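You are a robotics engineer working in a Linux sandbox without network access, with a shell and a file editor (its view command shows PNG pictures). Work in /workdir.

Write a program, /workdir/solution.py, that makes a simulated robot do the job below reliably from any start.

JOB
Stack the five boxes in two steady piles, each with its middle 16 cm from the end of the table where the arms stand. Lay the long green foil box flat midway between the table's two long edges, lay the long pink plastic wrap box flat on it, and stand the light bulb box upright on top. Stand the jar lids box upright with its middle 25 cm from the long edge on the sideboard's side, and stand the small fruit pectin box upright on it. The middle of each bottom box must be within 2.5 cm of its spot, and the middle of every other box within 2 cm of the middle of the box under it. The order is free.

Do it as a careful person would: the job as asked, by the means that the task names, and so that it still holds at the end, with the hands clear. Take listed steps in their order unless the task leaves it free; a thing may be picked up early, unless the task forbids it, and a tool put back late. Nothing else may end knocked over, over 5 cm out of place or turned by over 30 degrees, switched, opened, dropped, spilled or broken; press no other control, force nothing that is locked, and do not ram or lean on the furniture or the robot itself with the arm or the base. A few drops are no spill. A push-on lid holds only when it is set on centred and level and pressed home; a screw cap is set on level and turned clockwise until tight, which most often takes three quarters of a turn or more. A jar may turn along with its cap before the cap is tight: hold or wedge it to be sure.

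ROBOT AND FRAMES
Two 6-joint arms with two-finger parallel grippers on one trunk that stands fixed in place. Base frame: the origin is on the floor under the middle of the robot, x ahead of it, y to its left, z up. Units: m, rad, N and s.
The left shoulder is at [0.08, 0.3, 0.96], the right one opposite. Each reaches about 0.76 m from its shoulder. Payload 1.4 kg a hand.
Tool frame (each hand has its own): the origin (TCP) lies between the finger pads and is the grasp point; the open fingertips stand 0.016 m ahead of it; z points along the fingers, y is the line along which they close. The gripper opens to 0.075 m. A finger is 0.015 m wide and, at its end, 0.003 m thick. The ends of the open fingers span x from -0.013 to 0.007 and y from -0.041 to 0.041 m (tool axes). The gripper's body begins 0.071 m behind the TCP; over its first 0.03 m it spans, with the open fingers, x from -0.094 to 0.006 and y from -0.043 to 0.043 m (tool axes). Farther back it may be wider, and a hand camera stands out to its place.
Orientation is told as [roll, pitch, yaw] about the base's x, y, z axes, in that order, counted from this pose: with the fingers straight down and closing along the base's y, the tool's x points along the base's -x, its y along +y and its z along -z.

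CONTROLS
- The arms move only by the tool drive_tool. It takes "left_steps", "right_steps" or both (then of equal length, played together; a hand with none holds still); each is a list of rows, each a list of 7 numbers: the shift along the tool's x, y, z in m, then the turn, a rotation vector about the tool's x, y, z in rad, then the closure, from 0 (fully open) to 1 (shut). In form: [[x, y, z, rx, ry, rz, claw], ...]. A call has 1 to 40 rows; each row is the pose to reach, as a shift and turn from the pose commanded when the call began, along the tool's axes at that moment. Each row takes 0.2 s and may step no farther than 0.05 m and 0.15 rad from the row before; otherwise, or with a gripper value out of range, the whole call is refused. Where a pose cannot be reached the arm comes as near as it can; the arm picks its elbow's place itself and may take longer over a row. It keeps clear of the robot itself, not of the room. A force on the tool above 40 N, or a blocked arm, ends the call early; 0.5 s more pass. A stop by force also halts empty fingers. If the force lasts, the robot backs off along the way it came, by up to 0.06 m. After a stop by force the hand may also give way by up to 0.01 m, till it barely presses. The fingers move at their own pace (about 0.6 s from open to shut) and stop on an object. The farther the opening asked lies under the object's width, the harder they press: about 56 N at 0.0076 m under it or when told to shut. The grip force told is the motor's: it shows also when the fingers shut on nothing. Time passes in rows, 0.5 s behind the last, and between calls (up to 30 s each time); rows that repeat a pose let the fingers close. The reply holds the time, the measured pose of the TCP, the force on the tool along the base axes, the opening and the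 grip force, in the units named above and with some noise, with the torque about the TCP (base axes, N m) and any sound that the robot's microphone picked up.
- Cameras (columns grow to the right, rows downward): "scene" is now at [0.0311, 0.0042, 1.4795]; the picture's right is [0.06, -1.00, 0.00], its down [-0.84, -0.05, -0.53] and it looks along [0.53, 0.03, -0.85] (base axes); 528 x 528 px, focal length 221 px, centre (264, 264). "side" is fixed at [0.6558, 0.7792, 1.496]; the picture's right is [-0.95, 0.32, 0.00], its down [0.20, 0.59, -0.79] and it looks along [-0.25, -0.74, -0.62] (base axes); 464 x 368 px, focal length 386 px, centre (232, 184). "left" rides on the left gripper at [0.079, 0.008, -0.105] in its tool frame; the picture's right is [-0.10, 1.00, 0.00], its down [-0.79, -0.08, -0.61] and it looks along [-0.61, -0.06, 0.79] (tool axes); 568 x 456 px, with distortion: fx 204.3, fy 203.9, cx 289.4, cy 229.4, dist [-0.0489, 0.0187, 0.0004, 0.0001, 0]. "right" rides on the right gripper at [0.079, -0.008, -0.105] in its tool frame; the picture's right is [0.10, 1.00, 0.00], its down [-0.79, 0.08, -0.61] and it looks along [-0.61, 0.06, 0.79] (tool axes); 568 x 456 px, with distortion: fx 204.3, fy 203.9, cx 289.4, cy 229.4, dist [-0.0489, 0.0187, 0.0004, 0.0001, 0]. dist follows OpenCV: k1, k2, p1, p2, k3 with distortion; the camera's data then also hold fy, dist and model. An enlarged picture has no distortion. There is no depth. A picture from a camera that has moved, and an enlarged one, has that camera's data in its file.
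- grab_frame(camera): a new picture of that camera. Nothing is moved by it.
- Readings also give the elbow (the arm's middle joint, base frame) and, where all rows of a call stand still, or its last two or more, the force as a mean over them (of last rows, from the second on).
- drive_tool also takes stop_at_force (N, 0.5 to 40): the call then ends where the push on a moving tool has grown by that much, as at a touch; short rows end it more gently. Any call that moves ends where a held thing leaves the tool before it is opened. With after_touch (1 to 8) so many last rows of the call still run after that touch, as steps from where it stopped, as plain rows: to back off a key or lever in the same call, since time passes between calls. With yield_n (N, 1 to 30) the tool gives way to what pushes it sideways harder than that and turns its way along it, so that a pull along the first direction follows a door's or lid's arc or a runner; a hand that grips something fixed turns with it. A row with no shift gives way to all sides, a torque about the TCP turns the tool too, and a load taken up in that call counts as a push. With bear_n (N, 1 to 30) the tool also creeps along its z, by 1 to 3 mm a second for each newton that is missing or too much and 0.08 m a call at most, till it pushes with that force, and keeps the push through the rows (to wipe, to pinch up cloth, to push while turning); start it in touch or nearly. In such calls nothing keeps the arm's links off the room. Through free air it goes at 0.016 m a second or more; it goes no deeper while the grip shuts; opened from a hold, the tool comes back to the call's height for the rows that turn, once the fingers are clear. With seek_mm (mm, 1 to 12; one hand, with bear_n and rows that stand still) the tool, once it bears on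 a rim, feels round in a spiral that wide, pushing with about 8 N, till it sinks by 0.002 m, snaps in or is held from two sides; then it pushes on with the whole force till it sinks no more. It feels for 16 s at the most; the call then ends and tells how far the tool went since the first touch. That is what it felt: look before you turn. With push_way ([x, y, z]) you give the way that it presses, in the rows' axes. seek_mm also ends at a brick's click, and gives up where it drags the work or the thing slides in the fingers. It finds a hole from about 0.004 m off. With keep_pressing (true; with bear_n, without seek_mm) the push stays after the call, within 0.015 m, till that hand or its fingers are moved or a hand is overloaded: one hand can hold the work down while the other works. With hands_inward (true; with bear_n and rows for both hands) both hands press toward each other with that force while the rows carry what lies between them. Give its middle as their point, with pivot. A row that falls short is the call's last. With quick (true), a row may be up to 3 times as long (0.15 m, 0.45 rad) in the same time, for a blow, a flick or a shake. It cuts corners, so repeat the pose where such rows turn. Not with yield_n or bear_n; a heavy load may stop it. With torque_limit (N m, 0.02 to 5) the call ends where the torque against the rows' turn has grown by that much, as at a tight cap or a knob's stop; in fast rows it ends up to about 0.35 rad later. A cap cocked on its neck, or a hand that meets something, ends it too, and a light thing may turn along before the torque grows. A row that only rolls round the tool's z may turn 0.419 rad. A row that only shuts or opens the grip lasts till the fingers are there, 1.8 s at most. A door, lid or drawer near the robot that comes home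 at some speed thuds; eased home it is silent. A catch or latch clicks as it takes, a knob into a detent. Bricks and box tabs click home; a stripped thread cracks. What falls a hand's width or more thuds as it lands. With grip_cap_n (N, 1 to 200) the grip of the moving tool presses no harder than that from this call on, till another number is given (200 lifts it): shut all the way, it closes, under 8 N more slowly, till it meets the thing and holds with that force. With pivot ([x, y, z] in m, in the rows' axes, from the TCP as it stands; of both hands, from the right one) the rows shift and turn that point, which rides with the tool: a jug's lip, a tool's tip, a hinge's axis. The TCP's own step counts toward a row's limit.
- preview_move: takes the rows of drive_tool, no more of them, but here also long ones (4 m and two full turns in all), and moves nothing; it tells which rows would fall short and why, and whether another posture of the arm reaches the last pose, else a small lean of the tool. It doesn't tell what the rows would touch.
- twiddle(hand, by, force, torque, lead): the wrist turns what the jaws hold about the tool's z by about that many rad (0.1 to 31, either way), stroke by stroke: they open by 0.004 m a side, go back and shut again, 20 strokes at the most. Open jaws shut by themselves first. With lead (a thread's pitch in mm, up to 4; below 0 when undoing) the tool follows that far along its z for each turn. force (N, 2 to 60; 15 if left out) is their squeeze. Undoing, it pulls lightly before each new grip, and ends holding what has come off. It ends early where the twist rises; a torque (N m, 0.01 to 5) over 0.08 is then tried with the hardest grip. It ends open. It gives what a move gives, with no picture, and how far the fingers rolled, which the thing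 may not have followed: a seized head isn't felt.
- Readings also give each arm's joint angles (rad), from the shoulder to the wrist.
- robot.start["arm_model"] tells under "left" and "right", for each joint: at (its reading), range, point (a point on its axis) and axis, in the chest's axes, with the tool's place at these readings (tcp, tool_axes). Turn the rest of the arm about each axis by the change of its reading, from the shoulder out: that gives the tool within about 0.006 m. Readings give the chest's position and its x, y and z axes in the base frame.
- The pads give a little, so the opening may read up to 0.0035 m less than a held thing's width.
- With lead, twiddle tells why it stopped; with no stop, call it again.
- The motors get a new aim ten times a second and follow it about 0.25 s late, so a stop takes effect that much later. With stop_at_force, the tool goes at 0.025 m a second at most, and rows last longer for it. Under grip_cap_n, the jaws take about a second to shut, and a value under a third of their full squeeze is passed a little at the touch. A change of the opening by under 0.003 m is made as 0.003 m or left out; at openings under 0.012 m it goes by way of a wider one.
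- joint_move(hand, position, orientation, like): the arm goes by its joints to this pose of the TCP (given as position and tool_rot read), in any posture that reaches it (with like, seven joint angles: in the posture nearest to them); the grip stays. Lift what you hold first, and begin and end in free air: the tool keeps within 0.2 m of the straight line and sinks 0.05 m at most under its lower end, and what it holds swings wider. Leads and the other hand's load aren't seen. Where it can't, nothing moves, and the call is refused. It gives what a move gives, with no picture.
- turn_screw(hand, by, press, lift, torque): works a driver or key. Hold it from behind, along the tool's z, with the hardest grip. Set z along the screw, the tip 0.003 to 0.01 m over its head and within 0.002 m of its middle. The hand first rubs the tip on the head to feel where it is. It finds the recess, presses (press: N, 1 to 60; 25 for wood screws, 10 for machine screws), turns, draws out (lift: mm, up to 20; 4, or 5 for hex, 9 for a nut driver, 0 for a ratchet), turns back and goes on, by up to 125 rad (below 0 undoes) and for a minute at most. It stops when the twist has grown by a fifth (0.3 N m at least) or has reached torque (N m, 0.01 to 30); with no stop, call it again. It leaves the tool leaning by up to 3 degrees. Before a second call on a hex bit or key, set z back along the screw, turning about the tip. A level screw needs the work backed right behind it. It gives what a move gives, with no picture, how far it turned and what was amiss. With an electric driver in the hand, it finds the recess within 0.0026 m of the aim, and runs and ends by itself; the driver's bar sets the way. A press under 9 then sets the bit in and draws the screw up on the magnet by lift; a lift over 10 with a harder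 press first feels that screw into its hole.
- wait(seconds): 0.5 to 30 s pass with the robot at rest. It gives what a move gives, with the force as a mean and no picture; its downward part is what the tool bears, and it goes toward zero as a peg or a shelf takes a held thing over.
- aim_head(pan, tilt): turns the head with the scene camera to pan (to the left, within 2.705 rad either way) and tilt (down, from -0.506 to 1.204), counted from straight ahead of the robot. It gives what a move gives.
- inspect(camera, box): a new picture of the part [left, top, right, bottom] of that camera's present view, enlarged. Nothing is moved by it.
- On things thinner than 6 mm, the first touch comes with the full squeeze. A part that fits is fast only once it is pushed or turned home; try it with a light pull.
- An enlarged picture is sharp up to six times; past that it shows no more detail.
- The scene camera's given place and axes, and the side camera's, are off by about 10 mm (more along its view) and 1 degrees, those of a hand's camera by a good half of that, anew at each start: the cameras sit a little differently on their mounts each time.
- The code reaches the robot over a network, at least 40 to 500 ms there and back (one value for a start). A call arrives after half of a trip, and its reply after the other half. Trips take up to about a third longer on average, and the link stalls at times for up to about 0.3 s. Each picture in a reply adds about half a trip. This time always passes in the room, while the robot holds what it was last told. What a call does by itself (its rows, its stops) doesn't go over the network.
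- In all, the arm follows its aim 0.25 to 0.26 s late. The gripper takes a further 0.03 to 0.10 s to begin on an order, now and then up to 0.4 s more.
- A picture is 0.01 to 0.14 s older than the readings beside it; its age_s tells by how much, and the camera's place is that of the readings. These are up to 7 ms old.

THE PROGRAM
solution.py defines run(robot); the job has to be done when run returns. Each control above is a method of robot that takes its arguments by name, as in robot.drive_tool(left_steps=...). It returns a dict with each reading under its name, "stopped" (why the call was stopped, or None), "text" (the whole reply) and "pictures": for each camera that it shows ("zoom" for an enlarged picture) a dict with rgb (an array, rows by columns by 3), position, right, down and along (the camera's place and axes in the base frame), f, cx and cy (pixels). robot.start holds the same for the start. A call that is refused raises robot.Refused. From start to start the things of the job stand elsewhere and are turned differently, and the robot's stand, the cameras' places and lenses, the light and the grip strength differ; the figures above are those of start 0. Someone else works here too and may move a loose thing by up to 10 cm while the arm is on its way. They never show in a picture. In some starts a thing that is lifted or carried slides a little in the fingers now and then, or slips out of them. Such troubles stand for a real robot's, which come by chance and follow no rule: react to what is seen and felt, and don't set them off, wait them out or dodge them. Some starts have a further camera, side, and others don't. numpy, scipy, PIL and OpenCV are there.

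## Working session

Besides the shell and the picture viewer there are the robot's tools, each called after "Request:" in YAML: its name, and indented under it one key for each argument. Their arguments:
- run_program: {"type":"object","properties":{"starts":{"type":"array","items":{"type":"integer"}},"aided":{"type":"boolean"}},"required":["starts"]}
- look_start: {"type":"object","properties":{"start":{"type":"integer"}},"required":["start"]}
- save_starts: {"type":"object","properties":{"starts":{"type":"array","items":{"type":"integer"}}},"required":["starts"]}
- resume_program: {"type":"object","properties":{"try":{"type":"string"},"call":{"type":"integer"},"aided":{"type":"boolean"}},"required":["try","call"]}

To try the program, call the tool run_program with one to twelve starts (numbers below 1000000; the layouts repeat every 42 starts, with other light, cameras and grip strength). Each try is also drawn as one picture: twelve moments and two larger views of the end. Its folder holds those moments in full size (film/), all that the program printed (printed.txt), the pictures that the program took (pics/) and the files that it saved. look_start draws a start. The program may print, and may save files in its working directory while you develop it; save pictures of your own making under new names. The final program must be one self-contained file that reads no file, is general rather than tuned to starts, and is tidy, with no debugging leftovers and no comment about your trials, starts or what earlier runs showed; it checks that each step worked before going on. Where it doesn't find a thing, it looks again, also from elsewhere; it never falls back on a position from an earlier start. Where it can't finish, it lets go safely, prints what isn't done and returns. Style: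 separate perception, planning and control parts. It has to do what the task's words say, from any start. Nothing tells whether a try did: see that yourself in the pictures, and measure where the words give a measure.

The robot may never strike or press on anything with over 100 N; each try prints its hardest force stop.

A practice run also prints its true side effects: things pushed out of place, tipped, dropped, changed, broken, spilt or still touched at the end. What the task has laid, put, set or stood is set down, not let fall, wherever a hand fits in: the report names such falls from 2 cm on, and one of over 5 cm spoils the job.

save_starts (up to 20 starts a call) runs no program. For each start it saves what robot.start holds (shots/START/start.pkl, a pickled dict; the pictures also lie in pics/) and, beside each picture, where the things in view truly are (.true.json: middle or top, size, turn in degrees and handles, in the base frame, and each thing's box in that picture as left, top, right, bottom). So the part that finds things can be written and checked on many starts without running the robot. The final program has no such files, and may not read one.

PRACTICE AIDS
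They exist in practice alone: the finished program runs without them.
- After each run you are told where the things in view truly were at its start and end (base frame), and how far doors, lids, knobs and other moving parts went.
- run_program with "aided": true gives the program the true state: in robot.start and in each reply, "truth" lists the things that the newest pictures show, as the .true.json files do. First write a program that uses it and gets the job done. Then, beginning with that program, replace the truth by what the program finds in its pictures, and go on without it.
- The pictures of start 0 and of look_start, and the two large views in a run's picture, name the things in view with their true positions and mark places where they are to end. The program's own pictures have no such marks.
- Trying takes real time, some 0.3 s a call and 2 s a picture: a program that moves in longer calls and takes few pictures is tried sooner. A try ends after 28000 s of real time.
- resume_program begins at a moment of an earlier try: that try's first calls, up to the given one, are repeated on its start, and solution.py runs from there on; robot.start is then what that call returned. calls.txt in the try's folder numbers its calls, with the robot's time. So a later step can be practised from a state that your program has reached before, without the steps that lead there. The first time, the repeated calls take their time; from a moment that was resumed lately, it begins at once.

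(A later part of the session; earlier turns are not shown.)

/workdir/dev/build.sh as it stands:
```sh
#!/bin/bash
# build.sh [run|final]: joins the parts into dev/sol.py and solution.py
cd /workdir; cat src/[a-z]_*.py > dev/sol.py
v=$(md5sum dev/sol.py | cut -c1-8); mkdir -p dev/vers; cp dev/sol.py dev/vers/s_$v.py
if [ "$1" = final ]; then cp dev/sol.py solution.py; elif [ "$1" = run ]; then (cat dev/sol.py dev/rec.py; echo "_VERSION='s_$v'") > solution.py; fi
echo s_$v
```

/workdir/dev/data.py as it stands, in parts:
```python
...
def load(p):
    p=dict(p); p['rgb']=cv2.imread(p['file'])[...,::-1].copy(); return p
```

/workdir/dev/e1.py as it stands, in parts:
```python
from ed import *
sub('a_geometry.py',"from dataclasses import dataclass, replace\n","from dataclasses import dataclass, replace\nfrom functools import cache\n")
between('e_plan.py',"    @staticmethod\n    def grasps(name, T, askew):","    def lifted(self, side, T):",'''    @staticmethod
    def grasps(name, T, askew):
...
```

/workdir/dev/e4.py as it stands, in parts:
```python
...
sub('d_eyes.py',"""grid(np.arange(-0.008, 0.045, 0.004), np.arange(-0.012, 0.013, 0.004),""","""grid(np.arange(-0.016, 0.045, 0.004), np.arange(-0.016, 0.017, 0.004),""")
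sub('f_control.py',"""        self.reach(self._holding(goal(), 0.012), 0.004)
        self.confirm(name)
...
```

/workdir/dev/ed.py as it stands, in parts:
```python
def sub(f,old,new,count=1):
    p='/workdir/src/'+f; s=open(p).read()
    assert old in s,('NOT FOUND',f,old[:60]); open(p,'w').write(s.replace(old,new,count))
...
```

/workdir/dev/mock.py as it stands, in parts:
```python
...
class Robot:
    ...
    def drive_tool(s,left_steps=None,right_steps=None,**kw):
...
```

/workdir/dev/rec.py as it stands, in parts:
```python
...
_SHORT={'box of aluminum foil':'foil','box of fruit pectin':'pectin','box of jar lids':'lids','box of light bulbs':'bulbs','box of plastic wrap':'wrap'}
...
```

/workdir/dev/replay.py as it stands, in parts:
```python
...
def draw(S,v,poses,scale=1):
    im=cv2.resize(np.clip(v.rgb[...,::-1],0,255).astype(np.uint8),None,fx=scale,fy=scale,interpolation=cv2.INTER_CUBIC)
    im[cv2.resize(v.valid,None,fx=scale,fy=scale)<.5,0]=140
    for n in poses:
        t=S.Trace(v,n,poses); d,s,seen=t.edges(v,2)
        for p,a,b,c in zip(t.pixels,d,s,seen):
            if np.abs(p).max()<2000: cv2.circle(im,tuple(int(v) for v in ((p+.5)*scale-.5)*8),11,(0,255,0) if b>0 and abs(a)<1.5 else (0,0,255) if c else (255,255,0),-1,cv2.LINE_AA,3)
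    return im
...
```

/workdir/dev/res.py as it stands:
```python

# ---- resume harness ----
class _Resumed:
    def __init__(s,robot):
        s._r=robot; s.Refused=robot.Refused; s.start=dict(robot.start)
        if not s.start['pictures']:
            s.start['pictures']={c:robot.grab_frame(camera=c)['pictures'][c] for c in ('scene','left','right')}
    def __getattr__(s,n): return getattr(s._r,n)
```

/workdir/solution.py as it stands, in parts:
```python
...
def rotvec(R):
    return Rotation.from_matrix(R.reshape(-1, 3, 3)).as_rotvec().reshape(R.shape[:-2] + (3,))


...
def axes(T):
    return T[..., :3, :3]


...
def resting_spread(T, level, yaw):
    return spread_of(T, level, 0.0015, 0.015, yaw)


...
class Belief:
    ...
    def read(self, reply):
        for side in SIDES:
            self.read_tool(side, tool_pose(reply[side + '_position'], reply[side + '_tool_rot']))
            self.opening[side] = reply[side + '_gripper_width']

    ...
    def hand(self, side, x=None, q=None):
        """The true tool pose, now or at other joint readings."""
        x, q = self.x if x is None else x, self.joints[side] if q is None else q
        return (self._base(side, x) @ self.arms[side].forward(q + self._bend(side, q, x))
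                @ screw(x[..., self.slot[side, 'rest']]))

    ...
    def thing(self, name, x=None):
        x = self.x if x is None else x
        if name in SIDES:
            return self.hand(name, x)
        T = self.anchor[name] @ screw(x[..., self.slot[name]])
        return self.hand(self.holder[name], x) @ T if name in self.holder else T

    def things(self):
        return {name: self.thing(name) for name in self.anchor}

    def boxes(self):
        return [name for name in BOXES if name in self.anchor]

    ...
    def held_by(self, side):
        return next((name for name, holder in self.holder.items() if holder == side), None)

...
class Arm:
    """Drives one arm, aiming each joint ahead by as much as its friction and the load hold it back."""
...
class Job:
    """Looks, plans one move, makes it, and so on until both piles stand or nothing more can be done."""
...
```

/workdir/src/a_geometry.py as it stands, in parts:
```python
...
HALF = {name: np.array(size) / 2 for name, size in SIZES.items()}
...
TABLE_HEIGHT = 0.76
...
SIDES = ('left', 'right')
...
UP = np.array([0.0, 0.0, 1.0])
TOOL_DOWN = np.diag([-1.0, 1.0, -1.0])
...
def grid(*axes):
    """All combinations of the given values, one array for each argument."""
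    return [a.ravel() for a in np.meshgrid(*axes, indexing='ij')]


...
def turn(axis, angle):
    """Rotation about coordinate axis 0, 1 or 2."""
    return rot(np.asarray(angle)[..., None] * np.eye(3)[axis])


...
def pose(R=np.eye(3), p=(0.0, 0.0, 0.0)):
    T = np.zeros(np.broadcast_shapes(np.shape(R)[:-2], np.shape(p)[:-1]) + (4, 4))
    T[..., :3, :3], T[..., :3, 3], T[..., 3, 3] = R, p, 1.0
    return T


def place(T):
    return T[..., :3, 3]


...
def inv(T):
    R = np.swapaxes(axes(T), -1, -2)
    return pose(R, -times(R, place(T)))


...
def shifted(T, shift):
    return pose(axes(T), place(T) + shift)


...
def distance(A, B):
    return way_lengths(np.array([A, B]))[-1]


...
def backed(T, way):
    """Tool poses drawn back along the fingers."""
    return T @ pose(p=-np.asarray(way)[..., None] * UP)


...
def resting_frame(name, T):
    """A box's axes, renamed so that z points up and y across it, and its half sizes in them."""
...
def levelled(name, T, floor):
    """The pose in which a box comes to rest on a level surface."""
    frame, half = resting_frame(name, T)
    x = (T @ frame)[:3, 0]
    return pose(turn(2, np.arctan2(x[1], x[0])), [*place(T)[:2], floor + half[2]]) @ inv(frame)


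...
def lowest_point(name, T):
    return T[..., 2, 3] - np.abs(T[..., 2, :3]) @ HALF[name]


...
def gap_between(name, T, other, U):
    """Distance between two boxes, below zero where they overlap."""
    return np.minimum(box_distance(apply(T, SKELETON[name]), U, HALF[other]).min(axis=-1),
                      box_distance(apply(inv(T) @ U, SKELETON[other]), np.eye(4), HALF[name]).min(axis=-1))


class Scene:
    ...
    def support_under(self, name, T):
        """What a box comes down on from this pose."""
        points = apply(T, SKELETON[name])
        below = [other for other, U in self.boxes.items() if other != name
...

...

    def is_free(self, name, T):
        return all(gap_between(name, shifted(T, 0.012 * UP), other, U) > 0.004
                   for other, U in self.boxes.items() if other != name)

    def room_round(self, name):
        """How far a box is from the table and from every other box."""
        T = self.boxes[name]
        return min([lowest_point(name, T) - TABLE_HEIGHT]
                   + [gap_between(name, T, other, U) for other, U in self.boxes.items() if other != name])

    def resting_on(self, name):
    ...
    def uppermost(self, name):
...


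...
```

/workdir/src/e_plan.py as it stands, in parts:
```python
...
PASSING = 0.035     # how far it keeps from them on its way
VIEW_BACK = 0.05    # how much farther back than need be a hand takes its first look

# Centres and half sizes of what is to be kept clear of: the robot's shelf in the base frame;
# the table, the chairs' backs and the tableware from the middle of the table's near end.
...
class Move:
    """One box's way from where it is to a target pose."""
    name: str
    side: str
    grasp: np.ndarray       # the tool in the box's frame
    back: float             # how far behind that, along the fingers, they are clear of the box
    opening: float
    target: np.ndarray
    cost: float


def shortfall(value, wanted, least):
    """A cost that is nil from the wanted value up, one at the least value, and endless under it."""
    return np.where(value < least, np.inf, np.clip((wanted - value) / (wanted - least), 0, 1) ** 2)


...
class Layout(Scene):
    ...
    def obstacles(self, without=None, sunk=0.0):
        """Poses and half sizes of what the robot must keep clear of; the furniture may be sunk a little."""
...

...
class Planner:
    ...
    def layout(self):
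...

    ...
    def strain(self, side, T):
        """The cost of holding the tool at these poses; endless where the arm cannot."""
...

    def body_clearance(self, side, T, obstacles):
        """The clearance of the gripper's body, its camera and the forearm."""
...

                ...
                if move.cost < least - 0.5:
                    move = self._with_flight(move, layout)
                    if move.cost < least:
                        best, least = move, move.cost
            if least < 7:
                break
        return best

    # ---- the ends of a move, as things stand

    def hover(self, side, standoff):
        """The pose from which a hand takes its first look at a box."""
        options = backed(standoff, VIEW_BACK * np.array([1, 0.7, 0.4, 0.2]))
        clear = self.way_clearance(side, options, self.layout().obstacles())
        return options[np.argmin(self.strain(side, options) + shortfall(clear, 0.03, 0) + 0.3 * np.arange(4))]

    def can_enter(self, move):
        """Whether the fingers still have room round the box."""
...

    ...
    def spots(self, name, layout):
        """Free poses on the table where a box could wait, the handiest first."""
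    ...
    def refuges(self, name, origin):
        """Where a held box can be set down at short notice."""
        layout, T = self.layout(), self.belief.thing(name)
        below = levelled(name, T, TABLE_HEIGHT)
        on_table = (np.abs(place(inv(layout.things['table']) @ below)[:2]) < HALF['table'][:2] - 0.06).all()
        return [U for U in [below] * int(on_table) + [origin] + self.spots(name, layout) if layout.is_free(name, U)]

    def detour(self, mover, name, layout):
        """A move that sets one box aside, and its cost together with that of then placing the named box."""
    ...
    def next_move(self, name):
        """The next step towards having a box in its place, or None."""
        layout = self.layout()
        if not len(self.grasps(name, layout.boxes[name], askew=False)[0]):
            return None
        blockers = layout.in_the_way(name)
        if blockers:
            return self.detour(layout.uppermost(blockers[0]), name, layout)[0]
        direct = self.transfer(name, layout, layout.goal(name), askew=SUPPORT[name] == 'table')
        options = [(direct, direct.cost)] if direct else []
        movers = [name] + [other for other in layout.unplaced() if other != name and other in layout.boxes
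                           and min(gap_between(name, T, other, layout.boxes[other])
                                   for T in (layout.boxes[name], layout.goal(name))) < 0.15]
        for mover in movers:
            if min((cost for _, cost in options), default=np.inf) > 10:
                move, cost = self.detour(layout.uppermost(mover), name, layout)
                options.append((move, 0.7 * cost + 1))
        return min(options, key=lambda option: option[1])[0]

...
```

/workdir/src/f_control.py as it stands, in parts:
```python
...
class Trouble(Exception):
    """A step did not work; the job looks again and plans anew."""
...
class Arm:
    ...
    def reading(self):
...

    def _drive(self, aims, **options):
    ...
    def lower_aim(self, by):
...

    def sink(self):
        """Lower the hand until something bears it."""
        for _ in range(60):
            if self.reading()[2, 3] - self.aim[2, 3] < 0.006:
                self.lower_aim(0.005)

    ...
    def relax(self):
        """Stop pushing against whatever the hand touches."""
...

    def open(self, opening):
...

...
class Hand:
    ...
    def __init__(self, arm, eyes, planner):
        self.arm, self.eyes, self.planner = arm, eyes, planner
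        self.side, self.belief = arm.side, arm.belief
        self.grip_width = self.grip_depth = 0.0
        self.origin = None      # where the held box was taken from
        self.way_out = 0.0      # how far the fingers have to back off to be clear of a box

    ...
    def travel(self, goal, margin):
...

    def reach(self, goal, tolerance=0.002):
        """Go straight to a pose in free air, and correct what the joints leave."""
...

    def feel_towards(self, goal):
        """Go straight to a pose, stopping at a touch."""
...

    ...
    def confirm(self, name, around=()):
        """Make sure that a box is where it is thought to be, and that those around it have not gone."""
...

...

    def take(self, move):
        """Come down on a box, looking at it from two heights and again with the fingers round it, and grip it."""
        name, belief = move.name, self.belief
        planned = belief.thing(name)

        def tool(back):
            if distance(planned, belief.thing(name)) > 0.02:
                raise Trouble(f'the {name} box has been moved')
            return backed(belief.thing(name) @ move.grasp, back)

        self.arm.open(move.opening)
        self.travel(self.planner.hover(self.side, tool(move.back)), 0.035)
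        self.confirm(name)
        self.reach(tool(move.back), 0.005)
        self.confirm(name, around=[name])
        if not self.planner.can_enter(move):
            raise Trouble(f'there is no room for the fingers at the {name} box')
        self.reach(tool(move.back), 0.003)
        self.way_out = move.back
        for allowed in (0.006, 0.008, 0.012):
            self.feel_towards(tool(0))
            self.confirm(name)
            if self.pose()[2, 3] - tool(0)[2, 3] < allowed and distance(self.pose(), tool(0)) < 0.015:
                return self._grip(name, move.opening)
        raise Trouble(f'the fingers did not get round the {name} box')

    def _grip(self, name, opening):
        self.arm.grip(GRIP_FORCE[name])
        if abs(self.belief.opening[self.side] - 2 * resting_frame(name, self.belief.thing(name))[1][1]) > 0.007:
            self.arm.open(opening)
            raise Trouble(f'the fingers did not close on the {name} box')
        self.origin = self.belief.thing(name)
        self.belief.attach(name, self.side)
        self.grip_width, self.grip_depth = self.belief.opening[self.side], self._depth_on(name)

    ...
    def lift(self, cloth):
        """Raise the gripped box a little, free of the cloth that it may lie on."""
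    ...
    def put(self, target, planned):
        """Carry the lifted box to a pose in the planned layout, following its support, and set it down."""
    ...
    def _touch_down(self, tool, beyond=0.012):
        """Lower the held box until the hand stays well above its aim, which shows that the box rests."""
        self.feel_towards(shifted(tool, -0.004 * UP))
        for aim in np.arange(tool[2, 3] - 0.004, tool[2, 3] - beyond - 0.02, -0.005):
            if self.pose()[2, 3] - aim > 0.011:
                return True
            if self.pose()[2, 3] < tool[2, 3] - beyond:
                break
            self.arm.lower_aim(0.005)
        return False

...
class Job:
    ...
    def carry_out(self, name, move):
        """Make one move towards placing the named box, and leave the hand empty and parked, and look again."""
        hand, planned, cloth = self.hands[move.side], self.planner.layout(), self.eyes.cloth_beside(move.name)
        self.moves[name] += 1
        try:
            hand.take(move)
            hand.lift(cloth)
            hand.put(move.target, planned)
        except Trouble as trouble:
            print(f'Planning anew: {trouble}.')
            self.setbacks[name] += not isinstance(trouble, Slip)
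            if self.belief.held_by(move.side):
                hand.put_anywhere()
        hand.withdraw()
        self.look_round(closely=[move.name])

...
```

Request:
resume_program:
  try: "027_start106"
  call: 188
  aided: true

```text
start 106: the program crashed; ended at 531 s after 80 calls; force stops 0; side effects: wrap box was dropped, not set down; picture: runs/030_start106/film.png
truly, at the start (base frame, m): box of aluminum foil middle [0.552, 0.019, 0.787], turned 92.0 degrees; dining table top [1.25, 0.15, 0.76], turned 90.0 degrees; box of plastic wrap middle [0.633, 0.164, 0.785], turned 90.0 degrees; box of light bulbs middle [0.604, 0.501, 0.817], turned 90.0 degrees; box of jar lids middle [0.463, -0.269, 0.805], turned 90.0 degrees; box of fruit pectin middle [0.494, -0.182, 0.81], turned 180.0 degrees
truly, at the end (base frame, m): box of aluminum foil middle [0.559, 0.146, 0.785], turned 89.0 degrees; box of plastic wrap middle [0.559, 0.237, 0.785], turned 88.0 degrees; box of light bulbs middle [0.604, 0.501, 0.817], turned 90.0 degrees; box of jar lids middle [0.463, -0.269, 0.805], turned 90.0 degrees; box of fruit pectin middle [0.494, -0.182, 0.81], turned 180.0 degrees; woven placemat middle [0.869, 0.45, 0.762], its own corners [[1.084, 0.292, 0.762], [1.087, 0.592, 0.762], [0.664, 0.601, 0.762], [0.661, 0.301, 0.764]], 100% lying open
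[546.5 185.5 785. ]
above tool [544.7 177.9 833.5] aim-read [1.  0.5 0.7] F [6.2, -2.5, 0.0] [('alum', [0.559, 0.146, 0.785], 89.0, 0), ('plas', [0.549, 0.2, 0.785], 88.0, 0)]
touch tool [556.  174.7 848.1] aim-read [ -8.    2.7 -21.3] F [-12.2, 1.7, 0.3] [('alum', [0.559, 0.146, 0.785], 89.0, 0), ('plas', [0.548, 0.2, 0.785], 88.0, 0)]
press tool [549.5 176.7 828.8] aim-read [ -1.4   0.9 -17.7] F [-15.2, 3.6, 2.0] [('alum', [0.559, 0.146, 0.785], 89.0, 0), ('plas', [0.549, 0.2, 0.785], 88.0, 0)]
drag tool [546.8 180.6 828.1] aim-read [  1.5  17.5 -16.9] F [-0.2, -3.6, 4.6] [('alum', [0.559, 0.146, 0.785], 89.0, 0), ('plas', [0.549, 0.2, 0.785], 88.0, 0)]
drag tool [552.6 199.2 827.8] aim-read [ -3.8  19.6 -16.1] F [1.8, -3.2, 5.0] [('alum', [0.559, 0.146, 0.785], 89.0, 0), ('plas', [0.555, 0.217, 0.785], 87.0, 0)]
drag tool [556.4 220.2 828. ] aim-read [ -7.1  19.4 -16. ] F [4.0, -3.3, 5.3] [('alum', [0.559, 0.146, 0.785], 89.0, 0), ('plas', [0.559, 0.237, 0.785], 88.0, 0)]
relax tool [557.4 217.7 828.5] aim-read [0.  2.3 0.6] F [-0.7, 0.5, -0.6] [('alum', [0.559, 0.146, 0.785], 89.0, 0), ('plas', [0.559, 0.237, 0.785], 88.0, 0)]
{'wrap': array([557.9, 222.4, 785. ]), 'foil': array([555.8, 130.6, 785.1])}
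[557.9 222.4 785. ]
Traceback (most recent call last):
  File "solution.py", line 2186, in run
    hand.travel(backed(tool,0.07),0.035); hand.confirm('wrap'); hand.reach(shifted(tool,0.012*UP),0.003); truth('above')
                                                                ~~~~~~~~~~^^^^^^^^^^^^^^^^^^^^^^^^^^^^^^
  File "solution.py", line 1861, in reach
    if distance(self.pose(), goal) > tolerance and not self._follow(self.planner.line(self.side, goal), SLOW):
                                                       ~~~~~~~~~~~~^^^^^^^^^^^^^^^^^^^^^^^^^^^^^^^^^^^^^^^^^^
  File "solution.py", line 1841, in _follow
    raise Trouble(f'the {self.side} hand has no way to where it should go')
<run_path>.Trouble: the left hand has no way to where it should go
```

```bash
cd /workdir/dev && cat ed.py && cp -r ../src src_a537 && cat > /tmp/e.py <<'E'
import re
def sub(f,a,b):
    p='/workdir/src/'+f; s=open(p).read(); assert s.count(a)==1,(f,s.count(a),a); open(p,'w').write(s.replace(a,b))
sub('a_geometry.py','''    def is_free(self, name, T):
        return all(gap_between(name, shifted(T, 0.012 * UP), other, U) > 0.004
                   for other, U in self.boxes.items() if other != name)

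    def room_round(self, name):
        """How far a box is from the table and from every other box."""
        T = self.boxes[name]
        return min([lowest_point(name, T) - TABLE_HEIGHT]
                   + [gap_between(name, T, other, U) for other, U in self.boxes.items() if other != name])
''','''    def gap_round(self, name, T):
        """How far a box at this pose is from every other box."""
        return min((gap_between(name, T, other, U) for other, U in self.boxes.items() if other != name), default=np.inf)

    def is_free(self, name, T):
        return self.gap_round(name, shifted(T, 0.012 * UP)) > 0.004

    def is_over_table(self, T):
        return (np.abs(place(inv(self.things['table']) @ T)[:2]) < HALF['table'][:2] - 0.06).all()

    def room_round(self, name):
        """How far a box is from the table and from every other box."""
        return min(lowest_point(name, self.boxes[name]) - TABLE_HEIGHT, self.gap_round(name, self.boxes[name]))
''')
sub('e_plan.py','''VIEW_BACK = 0.05    # how much farther back than need be a hand takes its first look
''','''VIEW_BACK = 0.05    # how much farther back than need be a hand takes its first look
CROWDED = 0.018     # the gap beside a long box under which a finger does not safely fit
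''')
sub('e_plan.py','''    target: np.ndarray
    cost: float

''','''    target: np.ndarray
    cost: float


class Drag(Move):
    """A move in which the box stays on the table and follows the fingertips that press on its top."""

''')
sub('e_plan.py','''    # ---- the ends of a move, as things stand
''','''    def drag(self, name, layout):
        """If a low box lies too close beside another to be gripped: the move that draws it away. Else None."""
        T = layout.boxes[name]
        frame, half = resting_frame(name, T)
        target = max((shifted(T, way * (T @ frame)[:3, 1]) for way in (-0.04, 0.04)),
                     key=lambda U: layout.gap_round(name, U))
        if not (half[2] <= half[1] and layout.support_under(name, T) == 'table' and layout.is_over_table(target)
                and layout.gap_round(name, T) < CROWDED < layout.gap_round(name, target)):
            return None
        flip, tilt, offset = grid((0, np.pi), np.radians(np.arange(-40, 41, 5)), np.linspace(-0.04, 0.04, 5))
        tips = pose(turn(2, flip) @ turn(1, tilt) @ TOOL_DOWN, np.outer(offset, (1, 0, 0)) + half * UP)
        grasp, back, drags = frame @ backed(tips, 0.018), 0.02, []
        tools = backed(np.array([T, target])[:, None, None] @ grasp, np.array([[0.0], [back]]))
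        for side in SIDES:
            clear = self.body_clearance(side, tools, layout.obstacles())
            cost = ((self.strain(side, tools) + shortfall(clear, 0.025, 0.008)).sum(axis=(0, 1))
                    + (tilt / 0.7) ** 2 + (offset / 0.035) ** 2)
            drags.append(Drag(name, side, grasp[cost.argmin()], back, half[1], target, cost.min()))
        return min((drag for drag in drags if np.isfinite(drag.cost)), key=lambda drag: drag.cost, default=None)

    # ---- the ends of a move, as things stand
''')
sub('e_plan.py','''        layout, T = self.layout(), self.belief.thing(name)
        below = levelled(name, T, TABLE_HEIGHT)
        on_table = (np.abs(place(inv(layout.things['table']) @ below)[:2]) < HALF['table'][:2] - 0.06).all()
        return [U for U in [below] * int(on_table) + [origin] + self.spots(name, layout) if layout.is_free(name, U)]
''','''        layout, below = self.layout(), levelled(name, self.belief.thing(name), TABLE_HEIGHT)
        nearby = [below, origin] if layout.is_over_table(below) else [origin]
        return [U for U in nearby + self.spots(name, layout) if layout.is_free(name, U)]
''')
sub('e_plan.py','''        if blockers:
            return self.detour(layout.uppermost(blockers[0]), name, layout)[0]
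        direct''','''        if blockers:
            blocker = layout.uppermost(blockers[0])
            return self.drag(blocker, layout) or self.detour(blocker, name, layout)[0]
        if drag := self.drag(name, layout):
            return drag
        direct''')
sub('f_control.py','''    def sink(self):''','''    def draw(self, shift):
        """Move a hand that presses on something along it, and once more by what friction has held it back."""
        goal = place(self.reading()) + shift
        for _ in range(2):
            rest = (goal - place(self.reading())) * [1, 1, 0]
            self._drive(shifted(self.aim, np.outer(np.linspace(0, 1, 9)[1:], rest)))

    def sink(self):''')
sub('f_control.py','''        self.origin = None      # where the held box was taken from
''','''        self.origin = None      # where the box lay that the hand is moving
''')
s=open('/workdir/src/f_control.py').read()
a=s.index('    def take(self, move):'); b=s.index('    def _grip(self, name, opening):')
s=s[:a]+'''    def _at_box(self, move, back=0.0):
        """The tool pose that a move begins with, as its box now lies, drawn back along the fingers."""
        T = self.belief.thing(move.name)
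        if distance(self.origin, T) > 0.02:
            raise Trouble(f'the {move.name} box has been moved')
        return backed(T @ move.grasp, back)

    def _approach(self, move):
        """Come down to just above a box, looking at it from two heights."""
        name, self.origin = move.name, self.belief.thing(move.name)
        self.arm.open(move.opening)
        self.travel(self.planner.hover(self.side, self._at_box(move, move.back)), 0.035)
        self.confirm(name)
        self.reach(self._at_box(move, move.back), 0.005)
        self.confirm(name, around=[name])
        if not self.planner.can_enter(move):
            raise Trouble(f'there is no room for the fingers at the {name} box')
        self.reach(self._at_box(move, move.back), 0.003)
        self.way_out = move.back

    def drag(self, move):
        """Press lightly on a box's top and draw it over the table."""
        name, belief = move.name, self.belief
        self._approach(move)
        if not self._touch_down(self._at_box(move)):
            raise Trouble(f'the fingers did not meet the top of the {name} box')
        self.arm.lower_aim(0.006)
        self.arm.draw(place(move.target) - place(self.origin))
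        self.arm.relax()
        belief.put(name, move.target, resting_spread(move.target, 0.012, 0.08))
        self.confirm(name, [name])
        if self.planner.layout().gap_round(name, belief.thing(name)) < CROWDED:
            raise Trouble(f'the {name} box did not follow the fingers')

    def take(self, move):
        """Bring the fingers round a box, look that they are, and grip it."""
        self._approach(move)
        for allowed in (0.006, 0.008, 0.012):
            self.feel_towards(self._at_box(move))
            self.confirm(move.name)
            tool = self._at_box(move)
            if self.pose()[2, 3] - tool[2, 3] < allowed and distance(self.pose(), tool) < 0.015:
                return self._grip(move.name, move.opening)
        raise Trouble(f'the fingers did not get round the {move.name} box')

'''+s[b:]
open('/workdir/src/f_control.py','w').write(s)
sub('f_control.py','''        """Lower the held box until the hand stays well above its aim, which shows that the box rests."""''',
'''        """Lower the hand until it stays well above its aim, which shows that it, or the box in it, rests."""''')
sub('f_control.py','''            hand.take(move)
            hand.lift(cloth)
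            hand.put(move.target, planned)
''','''            if isinstance(move, Drag):
                hand.drag(move)
            else:
                hand.take(move)
                hand.lift(cloth)
                hand.put(move.target, planned)
''')
E
python3 /tmp/e.py && ./build.sh run && awk 'length>120{print FILENAME": "FNR}' ../src/*.py; cat >> res.py <<'E'
_run2=run
def run(robot): _run2(_Resumed(robot))
E
cat res.py >> ../solution.py
```

```text
def sub(f,old,new,count=1):
    p='/workdir/src/'+f; s=open(p).read()
    assert old in s,('NOT FOUND',f,old[:60]); open(p,'w').write(s.replace(old,new,count))
def between(f,a,b,new):
    p='/workdir/src/'+f; s=open(p).read(); i=s.index(a); j=s.index(b,i) if b else len(s); open(p,'w').write(s[:i]+new+s[j:])
s_af54565e
```

Request:
resume_program:
  try: "027_start106"
  call: 188
  aided: true

```text
start 106: the program ran to its end; ended at 901 s after 280 calls; force stops 0; side effects: none; picture: runs/031_start106/film.png
truly, at the start (base frame, m): box of aluminum foil middle [0.552, 0.019, 0.787], turned 92.0 degrees; dining table top [1.25, 0.15, 0.76], turned 90.0 degrees; box of plastic wrap middle [0.633, 0.164, 0.785], turned 90.0 degrees; box of light bulbs middle [0.604, 0.501, 0.817], turned 90.0 degrees; box of jar lids middle [0.463, -0.269, 0.805], turned 90.0 degrees; box of fruit pectin middle [0.494, -0.182, 0.81], turned 180.0 degrees
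truly, at the end (base frame, m): box of aluminum foil middle [0.56, 0.145, 0.785], turned 89.0 degrees; box of plastic wrap middle [0.561, 0.147, 0.835], turned 89.0 degrees; box of light bulbs middle [0.563, 0.146, 0.917], turned -1.0 degrees; box of jar lids middle [0.562, -0.08, 0.805], turned 0.0 degrees; box of fruit pectin middle [0.563, -0.078, 0.9], turned -180.0 degrees
Planning anew: the bulbs box is not where it was.
Planning anew: the bulbs box has been moved.
Both piles stand.
[dev] real 513s cpu 62s sim 898s calls 277 pics 133
```

View /workdir/runs/031_start106/film.png

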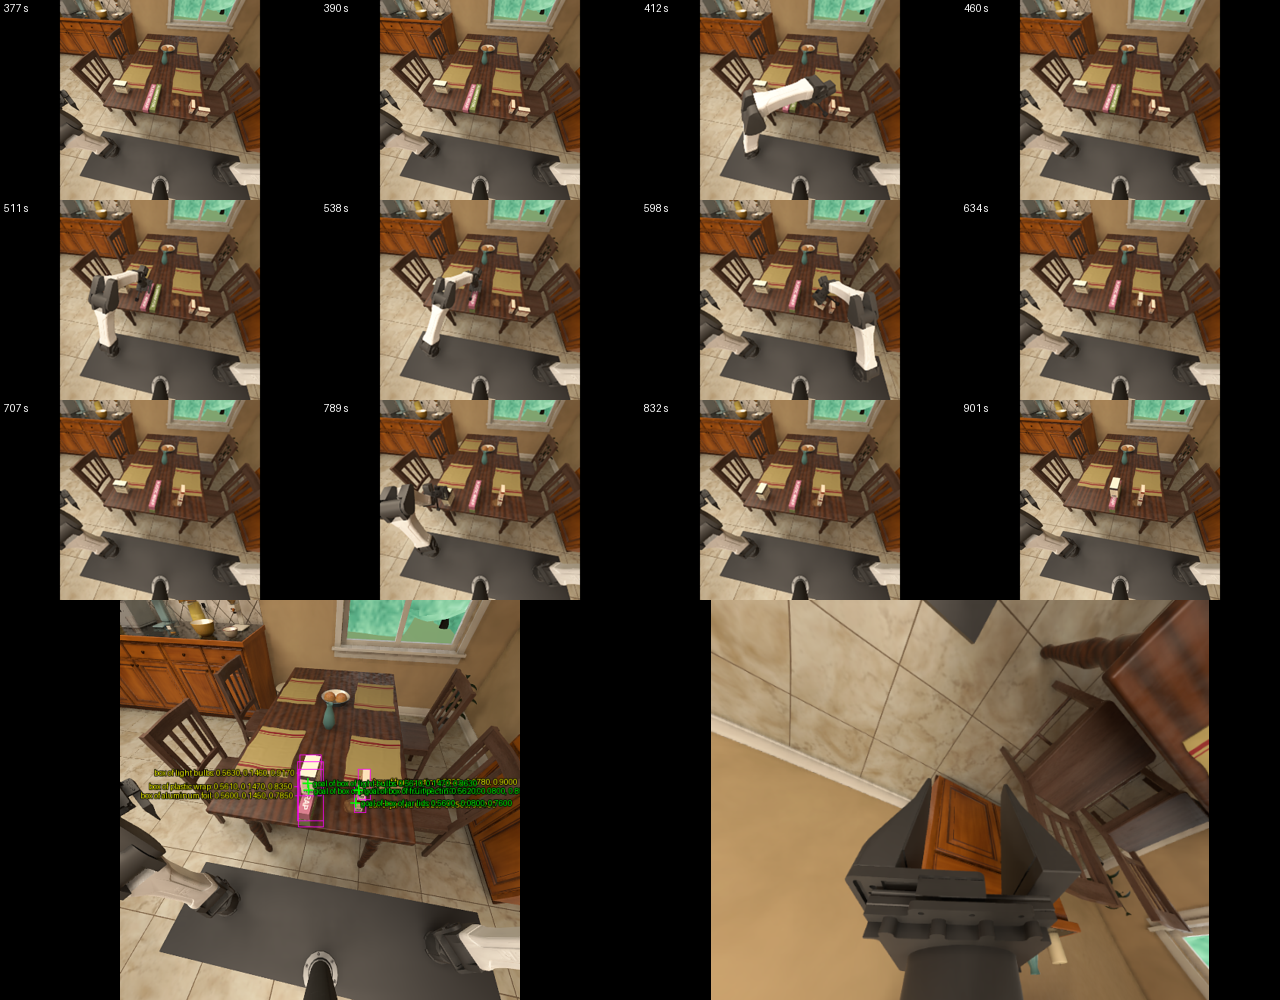

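```bash
cd /workdir/dev && python3 - <<'E'
import pickle,numpy as np
np.set_printoptions(precision=0,suppress=True,linewidth=220)
L=[]
with open('/workdir/runs/031_start106/log.pkl','rb') as f:
    while True:
        try: L.append(pickle.load(f))
        except EOFError: break
for i,(n,k,r) in enumerate(L[:75]):
    if i<40: continue
    side=next((s for s in('left','right') if s+'_steps' in k or k.get('hand')==s or k.get('camera')==s),None)
    o=f"{i} {n[:5]} t{r.get('t',0):.1f}"
    if side and side+'_position' in r:
        o+=f" {side[0]} rows{len(k.get(side+'_steps',[]))} p{np.array(r[side+'_position'])*1000} rpy{np.degrees(r[side+'_tool_rot'])} w{r[side+'_gripper_width']*1000:.1f} F{np.array(r[side+'_ft_force'])}"
    if r['pictures']:
        for t in r.get('truth',[]):
            if 'wrap' in t['name']: o+=f" T{np.array(t['centre'])*1000} {t['yaw']} tilt{t.get('tilt')}"
    print(o,r.get('stopped') or '')
E
```

```text
40 inspe t0.0 T[549. 200. 785.] 88.0 tilt0 
41 drive t465.1 l rows1 p[ 200.  520. 1040.] rpy[ 0. -6. 57.] w26.9 F[0. 1. 0.] 
42 drive t471.0 l rows25 p[527. 204. 893.] rpy[  2. -10.  -2.] w24.1 F[-7.  2. -2.] 
43 grab_ t0.0 T[549. 200. 785.] 88.0 tilt0 
44 drive t474.9 l rows10 p[540. 203. 845.] rpy[  1. -10.  -2.] w24.1 F[-1. -0.  1.] 
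45 grab_ t0.0 T[549. 200. 785.] 88.0 tilt0 
46 inspe t0.0 T[549. 200. 785.] 88.0 tilt0 
47 drive t478.8 l rows6 p[544. 204. 824.] rpy[  1. -10.  -2.] w24.1 F[-5.  0.  2.] 
48 drive t480.1 l rows2 p[544. 204. 824.] rpy[  1. -10.  -2.] w24.1 F[-4.  1.  5.] 
49 drive t481.3 l rows2 p[544. 203. 824.] rpy[  1. -10.  -2.] w24.1 F[-2. -0.  6.] 
50 drive t482.6 l rows2 p[544. 203. 824.] rpy[  1. -10.  -2.] w24.1 F[2. 0. 9.] 
51 drive t485.2 l rows8 p[551. 220. 824.] rpy[ -3. -11.  -2.] w23.8 F[-1. -4.  8.] 
52 drive t487.7 l rows8 p[555. 242. 823.] rpy[ -3. -13.  -1.] w24.1 F[ 5. -6.  7.] 
53 drive t488.9 l rows2 p[555. 238. 823.] rpy[ -4. -13.  -1.] w24.1 F[ 7. -0.  4.] 
54 grab_ t0.0 T[560. 225. 785.] 88.0 tilt0 
55 inspe t0.0 T[560. 225. 785.] 88.0 tilt0 
56 drive t492.5 l rows6 p[549. 241. 835.] rpy[ -3. -13.  -2.] w24.1 F[10. -2. -2.] 
57 drive t496.6 l rows16 p[ 431.  437. 1026.] rpy[ -0. -20.  20.] w24.1 F[8. 1. 3.] 
58 drive t500.7 l rows16 p[ 200.  518. 1040.] rpy[-1. -6. 57.] w24.1 F[2. 1. 3.] 
59 joint t501.9 l rows0 p[ 200.  519. 1040.] rpy[-0. -6. 57.] w24.1 F[-2. -2. -2.] 
60 inspe t0.0 T[560. 225. 785.] 88.0 tilt0 
61 inspe t0.0 T[560. 225. 785.] 88.0 tilt0 
62 inspe t0.0 T[560. 225. 785.] 88.0 tilt0 
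63 drive t505.1 l rows1 p[ 200.  519. 1040.] rpy[-0. -6. 57.] w63.9 F[-1. -2. -2.] 
64 drive t511.0 l rows24 p[515. 229. 883.] rpy[  2. -20.  -2.] w63.9 F[-8.  2. -0.] 
65 grab_ t0.0 T[560. 225. 785.] 88.0 tilt0 
66 drive t514.8 l rows10 p[536. 227. 838.] rpy[  1. -19.  -2.] w63.9 F[-5.  0.  1.] 
67 grab_ t0.0 T[560. 225. 785.] 88.0 tilt0 
68 inspe t0.0 T[560. 225. 785.] 88.0 tilt0 
69 drive t519.8 l rows11 p[562. 228. 784.] rpy[  1. -20.  -2.] w63.9 F[-6.  1.  0.] 
70 grab_ t0.0 T[560. 225. 785.] 88.0 tilt0 
71 drive t523.1 l rows3 p[565. 227. 783.] rpy[  1. -20.  -2.] w50.0 F[-1. -0.  1.] 
72 drive t524.5 l rows3 p[565. 227. 783.] rpy[  1. -20.  -2.] w49.6 F[ 2. -1.  0.] 
73 drive t527.2 l rows9 p[563. 227. 802.] rpy[  1. -19.  -2.] w49.6 F[-7.  1. -4.] 
74 grab_ t0.0 T[559. 226. 804.] 88.0 tilt1 
```

```bash
cd /workdir/dev && sed -i 's/for way in (-0.04, 0.04)),/for way in (-0.05, 0.05)),/' ../src/e_plan.py && grep -n "for way in (-0.05" ../src/e_plan.py && cat > inj.py <<'E'

# ---- practice only: let go of a box on its climb ----
_INJ={'wrap':2}; _STOP='lids'
_rng=np.random.default_rng()
_old_drive=Arm._drive
def _drive(self,aims,**options):
    held=self.belief.held_by(self.side)
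    if _INJ.get(held) and len(aims)>8 and aims[:,2,3].max()-self.aim[2,3]>0.04:
        _INJ[held]-=1; k=int(len(aims)*_rng.uniform(.4,.85))
        steps=inv(self.aim)@aims; c=np.ones(len(aims)); c[k:k+2]=1-min(.075,self.belief.opening[self.side]+.009)/.075
        rows=np.column_stack([place(steps),rotvec(axes(steps)),c])
        reply=self.robot.drive_tool(**{self.side+'_steps':rows.tolist()},**options)
        self.belief.read(reply); self.aim=self.reading() if reply['stopped'] else aims[-1]
        t=[t for t in self.robot.grab_frame(camera='scene')['truth'] if _SHORT.get(t['name'])==held]
        print(f'[inj] {held} row {k}/{len(aims)}',[(x['centre'],x['yaw'],x['tilt']) for x in t])
        return not reply['stopped']
    return _old_drive(self,aims,**options)
Arm._drive=_drive
class _Done(BaseException): pass
_old_carry=Job.carry_out
def _carry(self,name,move):
    if name==_STOP: raise _Done
    print('[move]',type(move).__name__,move.name,move.side,round(float(move.cost),1))
    return _old_carry(self,name,move)
Job.carry_out=_carry
_run3=run
def run(robot):
    try: _run3(robot)
    except _Done: print('[stopped]')
E
./build.sh run && cat inj.py >> ../solution.py
```

```text
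255:        target = max((shifted(T, way * (T @ frame)[:3, 1]) for way in (-0.05, 0.05)),
s_0c1dcf73
```

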